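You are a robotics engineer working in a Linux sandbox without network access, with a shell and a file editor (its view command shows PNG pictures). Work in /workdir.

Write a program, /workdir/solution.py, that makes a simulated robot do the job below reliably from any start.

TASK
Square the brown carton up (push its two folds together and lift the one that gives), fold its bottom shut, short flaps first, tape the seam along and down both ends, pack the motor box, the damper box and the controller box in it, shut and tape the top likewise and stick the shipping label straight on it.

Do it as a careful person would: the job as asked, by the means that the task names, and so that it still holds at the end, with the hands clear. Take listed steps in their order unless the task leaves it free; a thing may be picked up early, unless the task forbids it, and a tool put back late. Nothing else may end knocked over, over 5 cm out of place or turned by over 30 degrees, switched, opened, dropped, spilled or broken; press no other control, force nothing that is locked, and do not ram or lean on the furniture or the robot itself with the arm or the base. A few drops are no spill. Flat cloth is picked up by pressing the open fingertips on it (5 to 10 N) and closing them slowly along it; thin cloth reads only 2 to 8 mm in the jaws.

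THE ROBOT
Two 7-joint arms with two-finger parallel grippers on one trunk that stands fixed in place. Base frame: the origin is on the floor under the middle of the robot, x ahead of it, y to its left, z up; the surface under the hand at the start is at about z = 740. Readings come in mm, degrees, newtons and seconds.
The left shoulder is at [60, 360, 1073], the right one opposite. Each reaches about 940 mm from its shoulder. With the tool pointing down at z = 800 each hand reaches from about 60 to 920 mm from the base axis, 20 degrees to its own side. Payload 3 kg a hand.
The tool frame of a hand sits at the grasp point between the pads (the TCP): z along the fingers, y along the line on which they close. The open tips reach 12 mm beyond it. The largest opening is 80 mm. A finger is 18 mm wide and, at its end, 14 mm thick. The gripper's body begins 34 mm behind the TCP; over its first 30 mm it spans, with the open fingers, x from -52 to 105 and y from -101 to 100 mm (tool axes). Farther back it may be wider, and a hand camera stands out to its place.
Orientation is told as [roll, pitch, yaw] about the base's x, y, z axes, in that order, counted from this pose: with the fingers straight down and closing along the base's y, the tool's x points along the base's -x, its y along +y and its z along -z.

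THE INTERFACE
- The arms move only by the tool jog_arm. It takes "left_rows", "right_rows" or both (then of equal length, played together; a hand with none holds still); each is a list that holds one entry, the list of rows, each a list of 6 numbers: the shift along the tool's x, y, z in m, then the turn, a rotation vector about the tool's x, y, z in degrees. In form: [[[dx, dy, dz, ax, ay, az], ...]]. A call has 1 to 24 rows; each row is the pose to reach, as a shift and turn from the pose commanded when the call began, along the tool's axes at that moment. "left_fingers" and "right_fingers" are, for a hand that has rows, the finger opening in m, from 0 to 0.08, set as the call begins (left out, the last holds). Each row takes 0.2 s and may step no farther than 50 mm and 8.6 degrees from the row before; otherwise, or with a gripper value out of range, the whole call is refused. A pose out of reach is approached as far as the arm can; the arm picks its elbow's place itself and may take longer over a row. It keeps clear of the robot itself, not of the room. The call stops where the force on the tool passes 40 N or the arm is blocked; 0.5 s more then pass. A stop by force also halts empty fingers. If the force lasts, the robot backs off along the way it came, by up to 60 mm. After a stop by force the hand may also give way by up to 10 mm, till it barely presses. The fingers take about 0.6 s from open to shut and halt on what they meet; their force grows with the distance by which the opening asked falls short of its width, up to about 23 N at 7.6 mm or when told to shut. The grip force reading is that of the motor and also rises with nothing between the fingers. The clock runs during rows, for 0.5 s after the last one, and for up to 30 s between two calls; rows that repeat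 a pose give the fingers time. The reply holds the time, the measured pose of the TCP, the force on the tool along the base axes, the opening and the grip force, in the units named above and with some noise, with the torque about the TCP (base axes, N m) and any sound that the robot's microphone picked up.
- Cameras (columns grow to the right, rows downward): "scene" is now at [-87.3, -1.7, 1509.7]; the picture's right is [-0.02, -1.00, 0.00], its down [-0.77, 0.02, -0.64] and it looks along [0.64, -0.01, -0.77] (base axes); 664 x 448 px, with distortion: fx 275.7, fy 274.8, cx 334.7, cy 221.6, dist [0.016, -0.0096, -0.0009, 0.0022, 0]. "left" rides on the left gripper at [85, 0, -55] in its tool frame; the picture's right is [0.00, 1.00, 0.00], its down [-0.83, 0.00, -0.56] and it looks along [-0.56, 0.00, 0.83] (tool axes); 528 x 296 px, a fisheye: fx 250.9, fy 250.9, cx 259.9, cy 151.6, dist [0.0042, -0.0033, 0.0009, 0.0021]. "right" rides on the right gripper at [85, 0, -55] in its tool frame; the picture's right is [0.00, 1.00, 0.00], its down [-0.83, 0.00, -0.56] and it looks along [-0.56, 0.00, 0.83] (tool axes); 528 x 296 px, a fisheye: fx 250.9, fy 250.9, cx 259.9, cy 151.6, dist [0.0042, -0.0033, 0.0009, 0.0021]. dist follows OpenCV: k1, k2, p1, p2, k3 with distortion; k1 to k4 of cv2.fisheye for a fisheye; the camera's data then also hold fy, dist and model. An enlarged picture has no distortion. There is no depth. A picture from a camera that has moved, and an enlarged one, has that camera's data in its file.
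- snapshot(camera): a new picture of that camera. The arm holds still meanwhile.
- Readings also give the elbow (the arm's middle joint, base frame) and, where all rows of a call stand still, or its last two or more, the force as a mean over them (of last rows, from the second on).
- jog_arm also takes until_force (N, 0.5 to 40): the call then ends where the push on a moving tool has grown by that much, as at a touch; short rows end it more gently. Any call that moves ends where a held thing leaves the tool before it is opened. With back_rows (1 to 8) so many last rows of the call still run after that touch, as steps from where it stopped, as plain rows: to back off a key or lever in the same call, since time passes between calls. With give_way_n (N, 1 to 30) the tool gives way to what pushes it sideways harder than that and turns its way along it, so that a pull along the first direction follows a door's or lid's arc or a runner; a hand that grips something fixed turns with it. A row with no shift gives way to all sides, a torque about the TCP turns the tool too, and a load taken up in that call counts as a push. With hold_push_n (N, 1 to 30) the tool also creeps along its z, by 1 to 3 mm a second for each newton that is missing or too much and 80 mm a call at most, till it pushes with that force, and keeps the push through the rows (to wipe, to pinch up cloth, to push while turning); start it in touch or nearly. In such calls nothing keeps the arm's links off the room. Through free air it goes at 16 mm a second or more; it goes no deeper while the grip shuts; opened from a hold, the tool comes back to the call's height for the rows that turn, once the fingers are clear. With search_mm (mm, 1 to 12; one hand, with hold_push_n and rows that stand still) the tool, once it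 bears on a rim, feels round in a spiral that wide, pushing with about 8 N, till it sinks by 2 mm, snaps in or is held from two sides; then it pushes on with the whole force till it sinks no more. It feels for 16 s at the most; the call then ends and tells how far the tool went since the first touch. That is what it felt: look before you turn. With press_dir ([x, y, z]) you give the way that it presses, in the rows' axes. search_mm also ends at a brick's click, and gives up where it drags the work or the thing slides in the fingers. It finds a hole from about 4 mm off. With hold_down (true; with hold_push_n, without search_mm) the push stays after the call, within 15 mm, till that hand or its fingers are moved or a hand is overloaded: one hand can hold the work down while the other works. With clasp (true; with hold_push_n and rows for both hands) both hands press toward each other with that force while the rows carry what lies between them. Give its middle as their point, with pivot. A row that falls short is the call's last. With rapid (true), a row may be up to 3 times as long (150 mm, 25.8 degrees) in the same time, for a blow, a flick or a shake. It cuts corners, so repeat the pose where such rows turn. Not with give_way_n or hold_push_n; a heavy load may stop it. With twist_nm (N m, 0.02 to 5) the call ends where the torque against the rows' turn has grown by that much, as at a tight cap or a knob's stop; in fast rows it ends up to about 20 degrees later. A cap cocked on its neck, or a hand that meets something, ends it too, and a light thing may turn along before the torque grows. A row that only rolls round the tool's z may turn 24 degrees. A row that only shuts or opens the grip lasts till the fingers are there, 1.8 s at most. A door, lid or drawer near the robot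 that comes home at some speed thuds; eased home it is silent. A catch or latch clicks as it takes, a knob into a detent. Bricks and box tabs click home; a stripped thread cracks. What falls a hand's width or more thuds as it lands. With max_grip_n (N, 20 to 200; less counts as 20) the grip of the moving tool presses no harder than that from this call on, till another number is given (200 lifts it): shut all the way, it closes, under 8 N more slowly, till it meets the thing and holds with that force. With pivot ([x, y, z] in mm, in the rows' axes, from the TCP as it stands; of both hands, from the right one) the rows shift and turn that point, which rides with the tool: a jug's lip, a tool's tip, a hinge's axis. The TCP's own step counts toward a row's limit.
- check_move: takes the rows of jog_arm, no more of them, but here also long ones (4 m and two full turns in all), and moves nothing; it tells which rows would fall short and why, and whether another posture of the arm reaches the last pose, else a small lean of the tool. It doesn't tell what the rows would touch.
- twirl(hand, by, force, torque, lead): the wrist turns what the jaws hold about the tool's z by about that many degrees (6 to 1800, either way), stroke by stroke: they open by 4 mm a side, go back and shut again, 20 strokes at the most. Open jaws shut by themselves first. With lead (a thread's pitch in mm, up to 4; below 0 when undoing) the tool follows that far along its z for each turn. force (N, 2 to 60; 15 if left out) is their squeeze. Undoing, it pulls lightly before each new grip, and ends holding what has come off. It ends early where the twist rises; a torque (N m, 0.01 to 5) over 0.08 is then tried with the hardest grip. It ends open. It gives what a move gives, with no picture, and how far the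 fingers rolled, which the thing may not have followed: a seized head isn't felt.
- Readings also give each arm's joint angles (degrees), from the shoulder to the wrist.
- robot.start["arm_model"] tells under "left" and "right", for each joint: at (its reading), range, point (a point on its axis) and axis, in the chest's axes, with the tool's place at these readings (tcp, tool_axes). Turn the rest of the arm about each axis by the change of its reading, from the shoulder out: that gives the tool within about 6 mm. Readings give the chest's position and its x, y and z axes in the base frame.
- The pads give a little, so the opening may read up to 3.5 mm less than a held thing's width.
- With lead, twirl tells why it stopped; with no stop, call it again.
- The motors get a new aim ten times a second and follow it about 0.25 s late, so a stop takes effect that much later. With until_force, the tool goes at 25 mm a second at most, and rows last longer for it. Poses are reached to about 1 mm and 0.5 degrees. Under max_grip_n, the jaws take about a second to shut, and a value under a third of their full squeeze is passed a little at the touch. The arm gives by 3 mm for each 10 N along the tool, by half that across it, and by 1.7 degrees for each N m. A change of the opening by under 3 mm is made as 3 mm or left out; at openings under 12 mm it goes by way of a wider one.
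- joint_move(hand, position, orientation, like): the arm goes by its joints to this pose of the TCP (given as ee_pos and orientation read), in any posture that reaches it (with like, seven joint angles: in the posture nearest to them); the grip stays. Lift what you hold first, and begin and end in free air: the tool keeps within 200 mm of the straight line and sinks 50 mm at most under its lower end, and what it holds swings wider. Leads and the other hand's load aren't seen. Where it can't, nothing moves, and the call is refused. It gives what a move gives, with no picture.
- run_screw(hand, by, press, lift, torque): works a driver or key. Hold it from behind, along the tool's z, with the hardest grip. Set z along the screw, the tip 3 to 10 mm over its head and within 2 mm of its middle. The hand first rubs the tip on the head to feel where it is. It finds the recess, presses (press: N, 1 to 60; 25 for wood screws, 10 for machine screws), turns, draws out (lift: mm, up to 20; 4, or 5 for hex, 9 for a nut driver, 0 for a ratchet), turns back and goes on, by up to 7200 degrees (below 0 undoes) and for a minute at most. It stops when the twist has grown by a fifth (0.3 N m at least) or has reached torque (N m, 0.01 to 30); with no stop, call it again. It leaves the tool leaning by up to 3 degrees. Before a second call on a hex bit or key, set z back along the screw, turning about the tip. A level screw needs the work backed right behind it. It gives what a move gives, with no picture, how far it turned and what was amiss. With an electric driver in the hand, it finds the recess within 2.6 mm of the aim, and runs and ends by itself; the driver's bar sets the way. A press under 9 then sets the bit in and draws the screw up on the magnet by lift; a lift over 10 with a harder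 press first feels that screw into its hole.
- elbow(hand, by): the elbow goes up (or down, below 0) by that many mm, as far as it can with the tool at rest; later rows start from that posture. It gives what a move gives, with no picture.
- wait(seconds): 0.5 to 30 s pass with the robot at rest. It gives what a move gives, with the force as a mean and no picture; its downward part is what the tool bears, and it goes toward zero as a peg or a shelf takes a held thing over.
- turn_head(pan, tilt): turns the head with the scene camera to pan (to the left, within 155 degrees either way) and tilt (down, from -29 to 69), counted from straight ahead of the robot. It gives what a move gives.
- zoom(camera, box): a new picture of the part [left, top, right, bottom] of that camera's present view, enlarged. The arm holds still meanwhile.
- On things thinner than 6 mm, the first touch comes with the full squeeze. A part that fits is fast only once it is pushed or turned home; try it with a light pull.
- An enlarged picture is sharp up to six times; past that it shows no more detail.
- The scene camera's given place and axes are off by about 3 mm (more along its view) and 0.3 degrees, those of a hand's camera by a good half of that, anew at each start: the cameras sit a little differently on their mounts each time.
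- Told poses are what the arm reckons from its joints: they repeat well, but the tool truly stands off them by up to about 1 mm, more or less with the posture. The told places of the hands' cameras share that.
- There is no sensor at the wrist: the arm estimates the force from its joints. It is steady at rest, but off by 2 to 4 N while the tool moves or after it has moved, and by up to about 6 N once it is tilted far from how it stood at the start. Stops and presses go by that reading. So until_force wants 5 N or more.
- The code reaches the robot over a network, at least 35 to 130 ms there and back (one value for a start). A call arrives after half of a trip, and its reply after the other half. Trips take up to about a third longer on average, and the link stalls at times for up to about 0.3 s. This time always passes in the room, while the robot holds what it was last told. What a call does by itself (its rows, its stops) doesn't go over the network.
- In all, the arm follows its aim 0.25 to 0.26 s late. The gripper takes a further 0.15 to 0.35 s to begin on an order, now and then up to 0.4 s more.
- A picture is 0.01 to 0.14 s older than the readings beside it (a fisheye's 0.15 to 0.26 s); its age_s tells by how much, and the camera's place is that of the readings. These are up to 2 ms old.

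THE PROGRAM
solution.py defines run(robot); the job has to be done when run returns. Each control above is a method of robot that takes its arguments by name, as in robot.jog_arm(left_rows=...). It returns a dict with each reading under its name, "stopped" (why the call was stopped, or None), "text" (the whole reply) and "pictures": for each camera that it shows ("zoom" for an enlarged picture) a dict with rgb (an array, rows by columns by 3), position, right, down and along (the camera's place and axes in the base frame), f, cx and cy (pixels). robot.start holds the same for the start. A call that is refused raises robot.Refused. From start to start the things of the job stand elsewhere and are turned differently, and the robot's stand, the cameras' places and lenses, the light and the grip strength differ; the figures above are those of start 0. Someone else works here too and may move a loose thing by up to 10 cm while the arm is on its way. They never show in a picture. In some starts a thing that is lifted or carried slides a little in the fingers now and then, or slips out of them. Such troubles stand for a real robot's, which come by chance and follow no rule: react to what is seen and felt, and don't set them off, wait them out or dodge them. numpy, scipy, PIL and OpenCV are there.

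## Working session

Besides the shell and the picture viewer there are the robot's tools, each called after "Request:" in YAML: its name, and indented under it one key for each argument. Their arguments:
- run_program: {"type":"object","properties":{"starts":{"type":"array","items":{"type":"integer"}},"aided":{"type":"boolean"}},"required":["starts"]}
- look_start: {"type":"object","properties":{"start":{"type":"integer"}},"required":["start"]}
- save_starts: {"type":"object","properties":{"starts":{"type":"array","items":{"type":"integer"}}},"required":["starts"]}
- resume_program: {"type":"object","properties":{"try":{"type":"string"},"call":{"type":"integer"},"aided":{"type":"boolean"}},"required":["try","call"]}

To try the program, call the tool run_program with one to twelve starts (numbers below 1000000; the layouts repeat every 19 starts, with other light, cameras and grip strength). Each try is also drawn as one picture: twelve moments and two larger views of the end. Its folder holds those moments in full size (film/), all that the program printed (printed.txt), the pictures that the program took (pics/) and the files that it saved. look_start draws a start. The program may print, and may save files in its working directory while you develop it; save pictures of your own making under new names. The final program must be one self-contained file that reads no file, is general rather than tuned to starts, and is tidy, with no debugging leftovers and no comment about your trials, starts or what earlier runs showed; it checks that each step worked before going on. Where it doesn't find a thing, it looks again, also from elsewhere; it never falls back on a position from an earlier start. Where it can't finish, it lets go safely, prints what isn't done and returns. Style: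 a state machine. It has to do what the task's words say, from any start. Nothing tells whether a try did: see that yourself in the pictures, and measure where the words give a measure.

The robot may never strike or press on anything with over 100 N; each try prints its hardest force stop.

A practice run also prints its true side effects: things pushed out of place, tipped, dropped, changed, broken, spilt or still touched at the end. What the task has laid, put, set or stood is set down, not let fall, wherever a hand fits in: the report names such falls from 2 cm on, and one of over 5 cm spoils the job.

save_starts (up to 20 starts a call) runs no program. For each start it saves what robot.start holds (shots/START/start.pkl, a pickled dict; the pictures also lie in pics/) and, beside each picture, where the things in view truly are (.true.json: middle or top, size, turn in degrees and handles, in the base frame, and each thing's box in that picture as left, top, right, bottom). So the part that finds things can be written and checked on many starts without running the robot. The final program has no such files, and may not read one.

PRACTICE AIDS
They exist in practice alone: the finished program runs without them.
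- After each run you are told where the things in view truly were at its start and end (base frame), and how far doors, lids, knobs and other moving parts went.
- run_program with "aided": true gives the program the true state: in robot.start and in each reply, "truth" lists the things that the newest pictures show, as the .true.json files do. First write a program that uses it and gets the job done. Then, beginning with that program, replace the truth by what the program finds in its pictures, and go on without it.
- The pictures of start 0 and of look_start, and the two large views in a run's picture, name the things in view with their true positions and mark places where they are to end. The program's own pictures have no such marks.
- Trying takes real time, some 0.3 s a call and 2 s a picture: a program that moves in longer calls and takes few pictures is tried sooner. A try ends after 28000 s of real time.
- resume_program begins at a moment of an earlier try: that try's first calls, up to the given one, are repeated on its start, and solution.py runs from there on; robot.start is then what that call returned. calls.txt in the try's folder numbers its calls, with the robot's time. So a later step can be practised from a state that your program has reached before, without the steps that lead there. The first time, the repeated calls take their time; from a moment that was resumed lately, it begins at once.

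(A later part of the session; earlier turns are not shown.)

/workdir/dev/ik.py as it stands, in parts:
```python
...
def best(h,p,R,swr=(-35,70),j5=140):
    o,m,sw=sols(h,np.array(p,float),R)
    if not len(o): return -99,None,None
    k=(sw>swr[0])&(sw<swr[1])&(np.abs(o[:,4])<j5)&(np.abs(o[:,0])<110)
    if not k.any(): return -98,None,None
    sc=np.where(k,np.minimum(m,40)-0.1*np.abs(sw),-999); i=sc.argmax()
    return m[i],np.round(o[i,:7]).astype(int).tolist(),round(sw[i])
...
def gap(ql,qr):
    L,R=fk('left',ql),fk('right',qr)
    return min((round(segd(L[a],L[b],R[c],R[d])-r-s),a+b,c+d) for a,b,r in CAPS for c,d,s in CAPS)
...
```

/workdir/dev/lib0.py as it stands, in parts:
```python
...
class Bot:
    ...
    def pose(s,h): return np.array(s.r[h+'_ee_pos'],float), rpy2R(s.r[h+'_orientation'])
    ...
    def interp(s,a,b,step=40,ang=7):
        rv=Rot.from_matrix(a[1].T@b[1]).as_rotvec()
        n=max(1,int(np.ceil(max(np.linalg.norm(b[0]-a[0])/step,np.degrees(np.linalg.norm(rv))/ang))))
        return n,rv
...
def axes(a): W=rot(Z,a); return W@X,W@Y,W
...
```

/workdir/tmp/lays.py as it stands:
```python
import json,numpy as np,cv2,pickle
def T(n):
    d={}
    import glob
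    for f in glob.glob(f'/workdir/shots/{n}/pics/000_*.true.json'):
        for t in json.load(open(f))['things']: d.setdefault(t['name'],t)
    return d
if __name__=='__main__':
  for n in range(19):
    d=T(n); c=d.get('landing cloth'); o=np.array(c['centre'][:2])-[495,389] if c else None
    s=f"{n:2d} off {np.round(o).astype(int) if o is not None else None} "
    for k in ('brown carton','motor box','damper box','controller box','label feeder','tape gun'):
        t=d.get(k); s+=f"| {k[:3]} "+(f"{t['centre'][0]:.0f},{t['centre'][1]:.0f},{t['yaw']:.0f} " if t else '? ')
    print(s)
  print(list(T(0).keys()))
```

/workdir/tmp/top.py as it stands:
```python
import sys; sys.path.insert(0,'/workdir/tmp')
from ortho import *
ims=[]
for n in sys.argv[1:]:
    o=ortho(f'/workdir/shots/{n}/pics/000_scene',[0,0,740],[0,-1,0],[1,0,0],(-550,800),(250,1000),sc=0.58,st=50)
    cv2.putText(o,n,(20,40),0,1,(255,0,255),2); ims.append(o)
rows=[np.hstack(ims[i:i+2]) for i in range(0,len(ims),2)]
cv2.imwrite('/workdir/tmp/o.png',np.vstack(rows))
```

```bash
cd /workdir; python tmp/top.py 2 9 12 13 8 17; python - <<'EOF'
import sys; sys.path.insert(0,'tmp')
import lays
for n in range(19):
    d=lays.T(n)
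    print(n,[(k[:12],t['centre'],t.get('size'),t.get('yaw')) for k,t in d.items() if 'leaf' in k or 'gun' in k], d.get('motor box',{}).get('foot_top_z'))
EOF
```

```text
0 [] [740.0, 790.0]
1 [('carton leafl', [793.0, -153.0, 873.0], [420.0, 193.0, 265.0], -96.0), ('red tape gun', [592.0, -467.0, 769.0], [307.0, 125.0, 58.0], 3.0)] [740.0, 790.0]
2 [('carton leafl', [839.0, -235.0, 873.0], [420.0, 193.0, 265.0], -94.0), ('red tape gun', [518.0, -567.0, 769.0], [307.0, 125.0, 58.0], 5.0)] [740.0, 790.0]
3 [] [740.0, 790.0]
4 [('red tape gun', [649.0, -423.0, 769.0], [307.0, 125.0, 58.0], 12.0)] [740.0, 790.0]
5 [] [740.0, 790.0]
6 [('red tape gun', [719.0, -633.0, 769.0], [307.0, 125.0, 58.0], -6.0)] [740.0, 790.0]
7 [('red tape gun', [598.0, -372.0, 769.0], [307.0, 125.0, 58.0], 4.0)] [740.0, 790.0]
8 [] [740.0, 790.0]
9 [('red tape gun', [596.0, -459.0, 769.0], [307.0, 125.0, 58.0], 31.0)] [740.0, 790.0]
10 [] [740.0, 790.0]
11 [] [740.0, 790.0]
12 [('red tape gun', [587.0, -584.0, 769.0], [307.0, 125.0, 58.0], -13.0)] [740.0, 790.0]
13 [] [740.0, 790.0]
14 [] [740.0, 790.0]
15 [('red tape gun', [660.0, -573.0, 769.0], [307.0, 125.0, 58.0], 11.0)] [740.0, 790.0]
16 [] [740.0, 790.0]
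17 [('red tape gun', [499.0, -628.0, 769.0], [307.0, 125.0, 58.0], 5.0)] [740.0, 790.0]
18 [] [740.0, 790.0]
```

View /workdir/tmp/o.png

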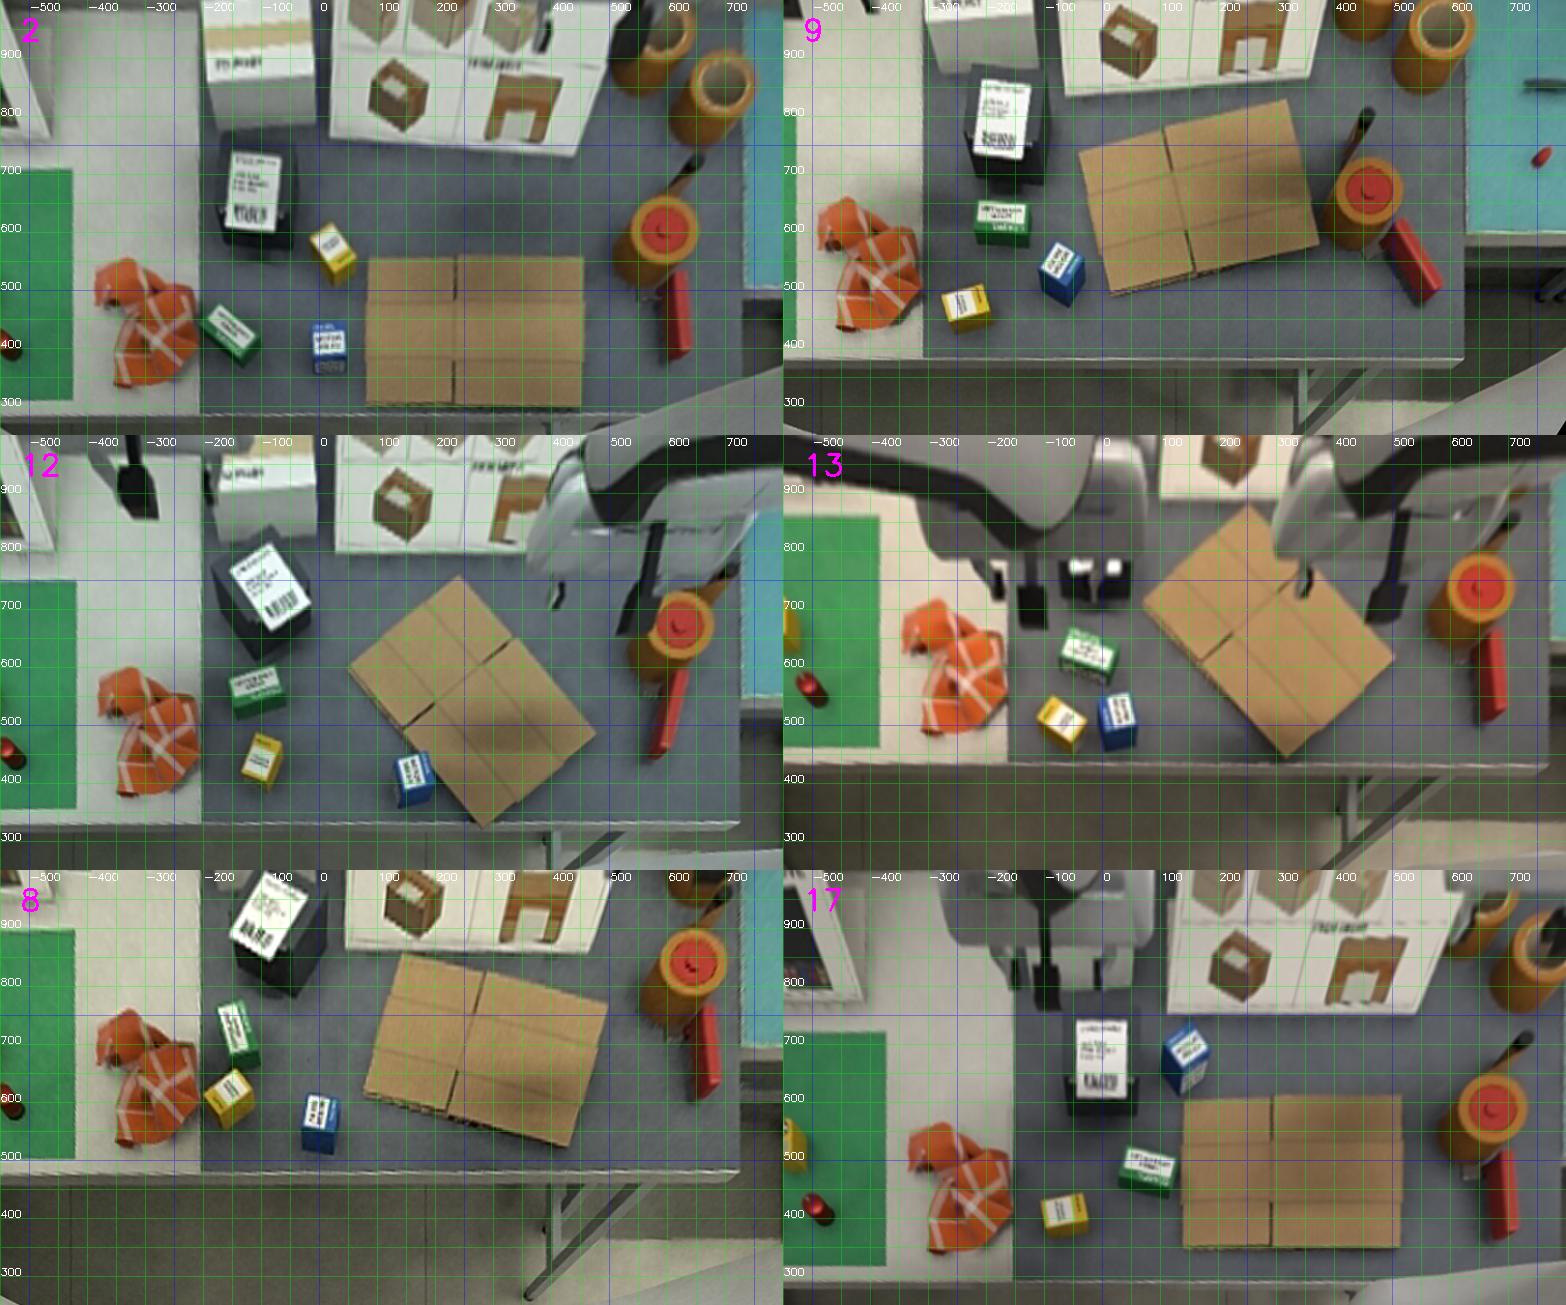

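```bash
cd /workdir; mkdir -p src; cat > src/a_geometry.py <<'EOF'
"""Square up, shut, tape, pack and label a carton with two arms.

Lengths are in mm and angles in degrees, in the base frame. A pose is a pair (position, rotation
matrix) of a hand's tool frame.
"""
from dataclasses import dataclass, field, replace
from itertools import product

import cv2
import numpy as np
from scipy.optimize import least_squares
from scipy.spatial.transform import Rotation

X, Y, Z = np.eye(3)
HANDS = ("left", "right")
SIDE = {"left": 1, "right": -1}
TABLE = 740.0


class Trouble(Exception):
    """A step did not go as it should."""


# ---------------------------------------------------------------- geometry

def sin(angle):
    return np.sin(np.radians(angle))


def cos(angle):
    return np.cos(np.radians(angle))


def wrap(angle, period=360):
    return (angle + period / 2) % period - period / 2


def unit(vector):
    return np.asarray(vector, float) / np.linalg.norm(vector)


def heading(angle):
    return np.array([cos(angle), sin(angle), 0.0])


def bearing(vector):
    return np.degrees(np.arctan2(vector[1], vector[0]))


def turn(axis, angle):
    return Rotation.from_rotvec(unit(axis) * angle, degrees=True).as_matrix()


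def frame(fingers, camera):
    """Tool axes with the fingers along one direction and the camera towards the other."""
    z = unit(fingers)
    x = unit(camera - z * (camera @ z))
    return np.column_stack([x, np.cross(z, x), z])


def pitched(side, lean=0):
    """Fingers down, camera towards `side`, the hand leaning that way."""
    return frame(-Z * cos(lean) - side * sin(lean), side * cos(lean) - Z * sin(lean))


def rolled(side, lean=0):
    """Fingers down, jaws along `side`, the hand leaning that way, camera to the right of it."""
    return frame(-Z * cos(lean) - side * sin(lean), np.cross(side, Z))


def placed(point, axes, spot):
    """The pose that puts a spot of the tool on a point."""
    return point - axes @ np.asarray(spot, float), axes


def touching(point, axes, normal):
    """The pose in which the rounded fingertips touch a surface at a point between them."""
    return placed(point + normal * (4 + 5 * abs(normal @ axes[:, 0])), axes, (0, 0, 8))


def shifted(pose, shift):
    return pose[0] + shift, pose[1]


def between(a, b, share):
    rotation = Rotation.from_matrix(a[1].T @ b[1]).as_rotvec()
    return a[0] + (b[0] - a[0]) * share, a[1] @ Rotation.from_rotvec(rotation * share).as_matrix()


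def grid(xs, ys, zs):
    return np.array(list(product(xs, ys, zs)), float)
EOF
cat > src/b_kinematics.py <<'EOF'


# ---------------------------------------------------------------- kinematics

SHOULDER = {"left": np.array([60.0, 360, 1073]), "right": np.array([60.0, -360, 1073])}
GOOD_RANGE = np.array([[-120, 120], [-99, 99], [-140, 140], [25, 174], [-164, 164], [-10, 179],
                       [-209, 119]])
UPPER_ARM, FOREARM, WRIST = np.array([82.5, 0, 316]), np.array([-82.5, 0, 384]), np.array([-88, 0, 207])


def about(axis, angles):
    return Rotation.from_rotvec(np.outer(angles, axis)).as_matrix()


def postures(hand, pose):
    """Joint angles that reach a pose, with a mark each: far from the limits, elbow up."""
    mirror = np.diag([1, -SIDE[hand], 1])
    q7 = np.radians(np.arange(-208, 119, 2.0))
    flange = mirror @ pose[1] @ mirror @ about(Z, -q7)
    span = mirror @ (SHOULDER[hand] - pose[0]) + flange @ WRIST
    upper, fore = np.linalg.norm(UPPER_ARM), np.linalg.norm(FOREARM)
    bend = ((span ** 2).sum(1) - upper ** 2 - fore ** 2) / (2 * upper * fore)
    q4 = np.arccos(np.clip(bend, -1, 1)) + np.arccos(316 / upper) + np.arccos(384 / fore)
    in_forearm = -about(Y, -q4) @ UPPER_ARM - FOREARM
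    in_flange = np.einsum("nji,nj->ni", flange, span)
    rise = in_forearm[:, 2] / np.hypot(in_flange[:, 0], in_flange[:, 2])
    reached = (np.abs(bend) < 1) & (np.abs(rise) < 1)
    joints, marks = [], []
    for branch in (1, -1):
        q6 = np.arctan2(-in_flange[:, 0], in_flange[:, 2]) + branch * np.arccos(np.clip(rise, -1, 1))
        tipped = np.einsum("nij,nj->ni", about(Y, q6), in_flange)
        q5 = np.arctan2(in_forearm[:, 1], in_forearm[:, 0]) - np.arctan2(tipped[:, 1], tipped[:, 0])
        arm = flange @ about(Y, -q6) @ about(Z, -q5) @ about(Y, -q4)
        line = span / np.linalg.norm(span, axis=1, keepdims=True)
        elbow = arm @ UPPER_ARM
        swivel = np.degrees(np.arctan2((elbow * np.cross(Z, line)).sum(1),
                                       elbow[:, 2] - (elbow * line).sum(1) * line[:, 2]))
        for sign in (1, -1):
            q = np.degrees(np.column_stack([
                np.arctan2(sign * arm[:, 1, 2], sign * arm[:, 0, 2]),
                sign * np.arccos(np.clip(arm[:, 2, 2], -1, 1)),
                np.arctan2(sign * arm[:, 2, 1], -sign * arm[:, 2, 0]), q4, q5, q6, q7]))
            q[:, 4:6] = wrap(q[:, 4:6])
            margin = np.minimum(q - GOOD_RANGE[:, 0], GOOD_RANGE[:, 1] - q).min(1)
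            mark = np.minimum(margin, 45) - 0.006 * (swivel - 10) ** 2 - 0.03 * np.abs(q[:, 2])
            joints.append(q[reached])
            marks.append(mark[reached])
    return np.vstack(joints), np.concatenate(marks)


def comfort(hand, *poses):
    """How easily an arm takes up the hardest of some poses; below 0 it may not."""
    return min(postures(hand, pose)[1].max(initial=-100) for pose in poses)


def best_posture(hand, pose):
    joints, marks = postures(hand, pose)
    if not len(marks):
        raise Trouble(f"the {hand} arm cannot reach there")
    return joints[marks.argmax()]
EOF
cat > tmp/q.py <<'EOF'
import sys,time; sys.path.insert(0,'/workdir/dev')
exec(open('/workdir/src/a_geometry.py').read()+open('/workdir/src/b_kinematics.py').read())
import ik
for h,p,R in [('left',[541.6,327.9,1060.8],pitched(-X)),('right',[522,-199,1032],pitched(-X)),('left',[540,-150,850],pitched(Y,90)),('right',[540,-320,850],pitched(-Y,90)),('left',[540,-150,850],pitched(Y,35))]:
    p=np.array(p,float); t=time.time(); print(best_posture(h,(p,R)).round(),comfort(h,(p,R)),time.time()-t, ik.best(h,p,R))
EOF
python tmp/q.py
```

```text
[  5. -10.  -1. 132.  -0.  58.   4.] 41.447147054110474 0.00213623046875 (np.float64(42.05427234884718), [5, -10, -1, 132, 0, 58, 4], 0)
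[ 26.  -7.  -7. 133.  -1.  54.  20.] 40.16630907965859 0.0013706684112548828 (np.float64(40.85827306226517), [17, -7, 2, 133, 0, 54, 19], 0)
[  28.   47.    7.  105.  118.   71. -158.] 44.653571120851645 0.0013377666473388672 (np.float64(43.179664499837116), [34, 46, 1, 106, 121, 74, -156], 0)
[ -34.   41.   14.  120.   65.   90. -158.] 44.58837233430917 0.001291036605834961 (np.float64(48.0), [-16, 40, -5, 119, 73, 100, -161], -3)
[  63.   39.  -20.  102.   76.   35. -104.] 41.310437645892584 0.0012404918670654297 (np.float64(53.641002886833526), [45, 37, 1, 104, 63, 26, -100], 0)
```

```bash
cd /workdir; cat > tmp/maps.py <<'EOF'
import sys,time; sys.path.insert(0,'/workdir/dev')
exec(open('/workdir/src/a_geometry.py').read()+open('/workdir/src/b_kinematics.py').read())
import ik
def fr(x,y,a,z): return np.array([x,y,z]),heading(a),heading(a+90)
def square(x,y,a):
    C,u,v=fr(x,y,a,740); out=[]
    L=placed(C-111*u+5*Z,pitched(-u,22),(-9,0,12))
    for th in (2,45,78,128):
        out.append((L if th<80 else None,placed(C+u*(110+150*cos(th))+Z*(150*sin(th)),rolled(u,10),(0,-40,12))))
    return out
def flip(x,y,a):
    C,u,v=fr(x,y,a,740)
    return [((C+16*u+Z*z-v*d,frame(v,-u)),None) for z,d in((154,155),(154,105),(245,105))]
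def shorts(x,y,a,rim):
    M,e,n=fr(x,y,a,rim-4)
    def F(s,ang,r,t=15,k=7.75): return placed(M+s*e*(110-r*sin(ang)+k*cos(ang))+Z*(r*cos(ang)+k*sin(ang)),rolled(s*e,t),(0,47,6))
    return [(F(-1,*w),F(1,*w)) for w in((0,130,15,38),(0,60),(100,52,25),(165,30,5))]
def carry(x,y,a,rim,lean=0):
    M,e,n=fr(x,y,a,rim); d=n*sin(lean)+Z*cos(lean)
    return [((M+77*n+r*d-25*e,frame(-d,-e)),None) for r in(55,115)]
def longs(x,y,a,rim,start):
    M,e,n=fr(x,y,a,rim)
    def F(s,ang,r):
        d=-s*n*sin(ang)+Z*cos(ang); nr=s*n*cos(ang)+Z*sin(ang)
        return touching(M+s*n*77+d*r,pitched(s*n,np.interp(ang,[-60,0],[50,35])),nr)
    return [(F(1,*w),F(-1,*w)) for w in((-25,160),(start,60),(35,58),(86,38))]
def spread(x,y,a):
    M,e,n=fr(x,y,a,843.5)
    def F(s,ang,r,gap=0):
        d=s*n*sin(ang)+Z*cos(ang); nr=-s*n*cos(ang)+Z*sin(ang)
        return touching(M+s*n*75+d*r+nr*gap,pitched(s*n,22),nr)
    return [(F(1,*w),F(-1,*w)) for w in((0,130,14),(0,60,14),(80,55))]
def tape(x,y,a,rim,hd=140,hl=35):
    M,e,n=fr(x,y,a,rim)
    L=placed(M-65*e,pitched(heading(a+hd),hl),(7.3,0,11.3)); F=placed(M+30*e+64*n,pitched(n,35),(7.3,0,11.3))
    def G(al,z,psi=0): return placed(M+al*e+z*Z,frame(n,Z*cos(psi)-e*sin(psi)),(-183.5,-32,0))
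    return [(L,G(135,-50)),(L,G(150,70)),(L,G(55,9)),(F,G(0,8,24)),(F,G(-70,7,50)),(F,G(-120,-50,50)),(F,G(-170,-20,40)),(F,G(-170,60,25))]
def tip(x,y,a):
    C,e,n=fr(x,y,a,740); out=[]
    for H,Ln,g in((178.8,226.8,(-30,40)),(226.8,178.8,(4,25))):
        for rho in(0,45,90):
            Q=turn(n,rho); G=C+Z*(H/2*cos(rho)+Ln/2*sin(rho))+Q@(e*g[0]+Z*g[1]); cam=Q@-e
            out.append(tuple(touching(G+s*n*75,turn(np.cross(s*n,cam),rho/9)@frame(-s*n,cam),s*n) for s in(1,-1)))
    return out
def pack(x,y,a):
    M,e,n=fr(x,y,a,0)
    return [(None,(M-n*o+Z*z,pitched(-n,-t))) for o,z,t in((34,788,30),(0,985,30),(1,779,18))]
def score(W):
    ml=mr=99; g=999
    for L,R in W:
        ql=qr=None
        if L:
            q,m=postures('left',L)
            if not len(m): return -99,0,0
            ml=min(ml,m.max()); ql=q[m.argmax()]
        if R:
            q,m=postures('right',R)
            if not len(m): return 0,-99,0
            mr=min(mr,m.max()); qr=q[m.argmax()]
        if L and R: g=min(g,ik.gap(ql,qr)[0])
    return ml,mr,g
def table(name,f,As,xs=(445,495,545,595,645),ys=(-30,-80,-130,-180,-230)):
    print('==',name,'  cols y=',ys)
    for a in As:
        for x in xs:
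            print(f'a{a:4d} x{x} ',' | '.join('%3.0f %3.0f %3.0f'%score(f(x,y,a)) for y in ys))
if __name__=='__main__':
    table('square',square,(-105,-90,-75),xs=(405,505,605),ys=(20,-60,-140,-220))
    table('flip',flip,(-105,-90,-75),xs=(405,455,505,605),ys=(20,-60,-140,-220))
    table('shorts',lambda x,y,a:shorts(x,y,a,917)+shorts(x,y,a,843.5),(-90,-60,-35),xs=(445,545,645),ys=(-30,-130,-230))
EOF
time python tmp/maps.py
```

```text
== square   cols y= (20, -60, -140, -220)
a-105 x405   32   7  91 |  35   1 101 |  36  -1 115 |  39  -0 130
a-105 x505   42  23 101 |  41  18 112 |  41  16 124 |  42  16 142
a-105 x605   44  34 124 |  44  34 136 |  45  34 151 |  41  35 158
a -90 x405   28  15  89 |  31  10 104 |  31   8 121 |  28   8 142
a -90 x505   36  32 104 |  39  28 115 |  34  26 133 |  37  25 148
a -90 x605   41  38 118 |  41  39 130 |  41  39 145 |  41  41 158
a -75 x405   25  24  87 |  27  20 110 |  26  16 133 |  25  13 158
a -75 x505   31  38 110 |  30  38 124 |  23  34 145 |  26  30 158
a -75 x605   37  43 124 |  35  43 139 |  35  44 154 |  33  44 158
== flip   cols y= (20, -60, -140, -220)
a-105 x405    6  99 999 |  20  99 999 |  33  99 999 |  44  99 999
a-105 x455    9  99 999 |  21  99 999 |  35  99 999 |  44  99 999
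a-105 x505   13  99 999 |  25  99 999 |  38  99 999 |  44  99 999
a-105 x605   17  99 999 |  26  99 999 |  33  99 999 |  39  99 999
a -90 x405   17  99 999 |  32  99 999 |  43  99 999 |  43  99 999
a -90 x455   19  99 999 |  34  99 999 |  44  99 999 |  44  99 999
a -90 x505   23  99 999 |  37  99 999 |  44  99 999 |  44  99 999
a -90 x605   32  99 999 |  44  99 999 |  45  99 999 |  45  99 999
a -75 x405   27  99 999 |  41  99 999 |  40  99 999 |  35  99 999
a -75 x455   31  99 999 |  41  99 999 |  41  99 999 |  32  99 999
a -75 x505   36  99 999 |  42  99 999 |  42  99 999 |  39  99 999
a -75 x605   44  99 999 |  44  99 999 |  44  99 999 |  36  99 999
== shorts   cols y= (-30, -130, -230)
a -90 x445   21  19  58 |  24  16  58 |  27  15  58
a -90 x545   26  37  58 |  29  34  58 |  34  33  58
a -90 x645   34  43  58 |  37  43  58 |  43  43  58
a -60 x445    4  37  58 |  15  31  58 |  29  29  58
a -60 x545   19  44  58 |  20  43  58 |  29  44  58
a -60 x645   26  45  58 |  30  45  58 |  31  45  58
a -35 x445    4  44  58 |  19  43  58 |  35  40  58
a -35 x545   15  45  58 |  28  45  58 |  36  45  58
a -35 x645    0 -99   0 |   0 -99   0 |   0 -99   0
real	0m1.594s
user	0m1.707s
sys	0m0.036s
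```

```bash
cd /workdir; cat > tmp/q.py <<'EOF'
exec(open('/workdir/tmp/maps.py').read().split("if __name__")[0])
xs=(445,510,575,645); ys=(-30,-130,-230)
table('shorts',lambda x,y,a:shorts(x,y,a,917)+shorts(x,y,a,843.5),(-75,-50,-10,10),xs,ys)
table('longs',lambda x,y,a:longs(x,y,a,917,-15)+longs(x,y,a,843.5,-62),(-10,5,20,35),xs,ys)
table('tape',lambda x,y,a:tape(x,y,a,917)+tape(x,y,a,843.5),(-10,5,20,35),xs,ys)
table('tip',tip,(-10,5,20,35),xs,ys)
table('spread',spread,(-10,5,20),xs,ys)
EOF
python tmp/q.py
```

```text
== shorts   cols y= (-30, -130, -230)
a -75 x445   11  28  58 |  20  23  58 |  25  21  58
a -75 x510   21  40  58 |  22  35  58 |  29  34  58
a -75 x575   23  43  58 |  28  42  58 |  32  43  58
a -75 x645   29  44  58 |  33  44  58 |  38  44  58
a -50 x445    2  42  58 |  15  36  58 |  30  34  58
a -50 x510   11  44  58 |  22  43  58 |  28  43  58
a -50 x575   20  45  58 |  30  45  58 |  30  44  58
a -50 x645   24  33  58 |  28  39  58 |  31  37  58
a -10 x445   16  45  58 |  32  44  58 |  44  44  58
a -10 x510   21  34  58 |  37  45  58 |  44  44  49
a -10 x575    0 -99   0 |   0 -99   0 |  44  25  34
a -10 x645    0 -99   0 |   0 -99   0 |   0 -99   0
a  10 x445   30  43  58 |  44  44  31 |  44  44 -33
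a  10 x510    0 -99   0 |  44  36   0 |  44  45 -61
a  10 x575    0 -99   0 |   0 -99   0 |  45   6 -87
a  10 x645    0 -99   0 |   0 -99   0 |   0 -99   0
== longs   cols y= (-30, -130, -230)
a -10 x445   31  12  58 |  36  12  58 |  41  14  58
a -10 x510   43  24  58 |  44  23  58 |  44  26  58
a -10 x575   44  35  58 |  44  34  58 |  44  36  58
a -10 x645   44  43  58 |  44  44  58 |  43  44  58
a   5 x445   19  25  58 |  26  21  58 |  29  21  58
a   5 x510   30  35  58 |  35  33  58 |  37  32  58
a   5 x575   41  44  58 |  38  43  58 |  39  44  58
a   5 x645   44  44  58 |  43  44  58 |  41  44  58
a  20 x445   10  35  58 |  20  29  58 |  21  27  58
a  20 x510   21  44  58 |  22  41  58 |  23  40  58
a  20 x575   26  44  58 |  28  44  58 |  29  44  58
a  20 x645   35  45  58 |  34  44  58 |  35  44  58
a  35 x445    2  42  58 |  -1  36  58 |   6  35  58
a  35 x510   13  44  58 |   8  44  58 |   9  44  58
a  35 x575   17  44  58 |  19  44  58 |  16  44  58
a  35 x645   25  30  58 |  23  31  58 |  21  22  58
== tape   cols y= (-30, -130, -230)
a -10 x445   23  -4  68 |  24 -20  75 |  30 -45  86
a -10 x510   26   2  73 |  31 -12  82 |  28 -26  96
a -10 x575   26   9  80 |  28  -2  91 |  21 -11 106
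a -10 x645   24  18  86 |  22   9  99 |  27   3 106
a   5 x445   10 -12  68 |  11 -44  78 |  23 -12  94
a   5 x510   18  -4  72 |  19 -11  82 |  30  -3  96
a   5 x575   26   6  78 |  29   2  89 |  32   7 104
a   5 x645   32   8  89 |  31  13  99 |  35  17 106
a  20 x445   -0  -9  70 |  11  -5  82 |  23   6 101
a  20 x510    6   3  75 |  16   6  89 |  23  14 106
a  20 x575   14  14  82 |  24  16  96 |  31  24  90
a  20 x645    0 -99   0 |   0 -99   0 |   0 -99   0
a  35 x445    4   8  72 |  15  12 106 |  23  22  59
a  35 x510    9  19  80 |  21  24  78 |  24  30  51
a  35 x575    0 -99   0 |   0 -99   0 |  20   2  -7
a  35 x645    0 -99   0 |   0 -99   0 |   0 -99   0
== tip   cols y= (-30, -130, -230)
a -10 x445   35  17 144 |  42  13 144 |  44  21 144
a -10 x510   43  28 144 |  42  25 144 |  43  32 144
a -10 x575   43  40 144 |  40  38 144 |  40  43 144
a -10 x645   41  43 144 |  35  42 144 |  28  44 144
a   5 x445   24  28 144 |  32  30 144 |  32  35 144
a   5 x510   35  38 144 |  42  41 144 |  40  44 144
a   5 x575   44  43 144 |  45  44 144 |  44  45 144
a   5 x645   44  44 144 |  44  44 144 |  41  44 144
a  20 x445   15  42 144 |  15  43 144 |   5  44 144
a  20 x510   25  44 144 |  22  45 144 |  12  45 144
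a  20 x575   36  45 144 |  29  45 144 |  19  44 144
a  20 x645   44  35 144 |  36  35 144 |  28  32 144
a  35 x445    4  45 144 | -10  45 144 | -12  45 144
a  35 x510    9  45 144 |  -4  45 144 | -14  44 144
a  35 x575   14  34 144 |   2  35 144 |  -8  33 144
a  35 x645    0 -99   0 |   0 -99   0 |   0 -99   0
== spread   cols y= (-30, -130, -230)
a -10 x445   32  18  81 |  40  13  81 |  41  13  81
a -10 x510   42  28  81 |  43  23  81 |  43  23  81
a -10 x575   44  38  81 |  44  35  81 |  45  35  81
a -10 x645   45  42  81 |  45  44  81 |  39  44  81
a   5 x445   24  24  81 |  31  20  81 |  31  19  81
a   5 x510   34  36  81 |  37  32  81 |  37  30  81
a   5 x575   41  44  81 |  41  44  81 |  40  43  81
a   5 x645   43  44  81 |  43  44  81 |  44  44  81
a  20 x445   19  34  81 |  26  26  81 |  31  24  81
a  20 x510   27  44  81 |  30  39  81 |  33  37  81
a  20 x575   35  44  81 |  33  44  81 |  33  44  81
a  20 x645   38  45  81 |  38  44  81 |  38  44  81
```

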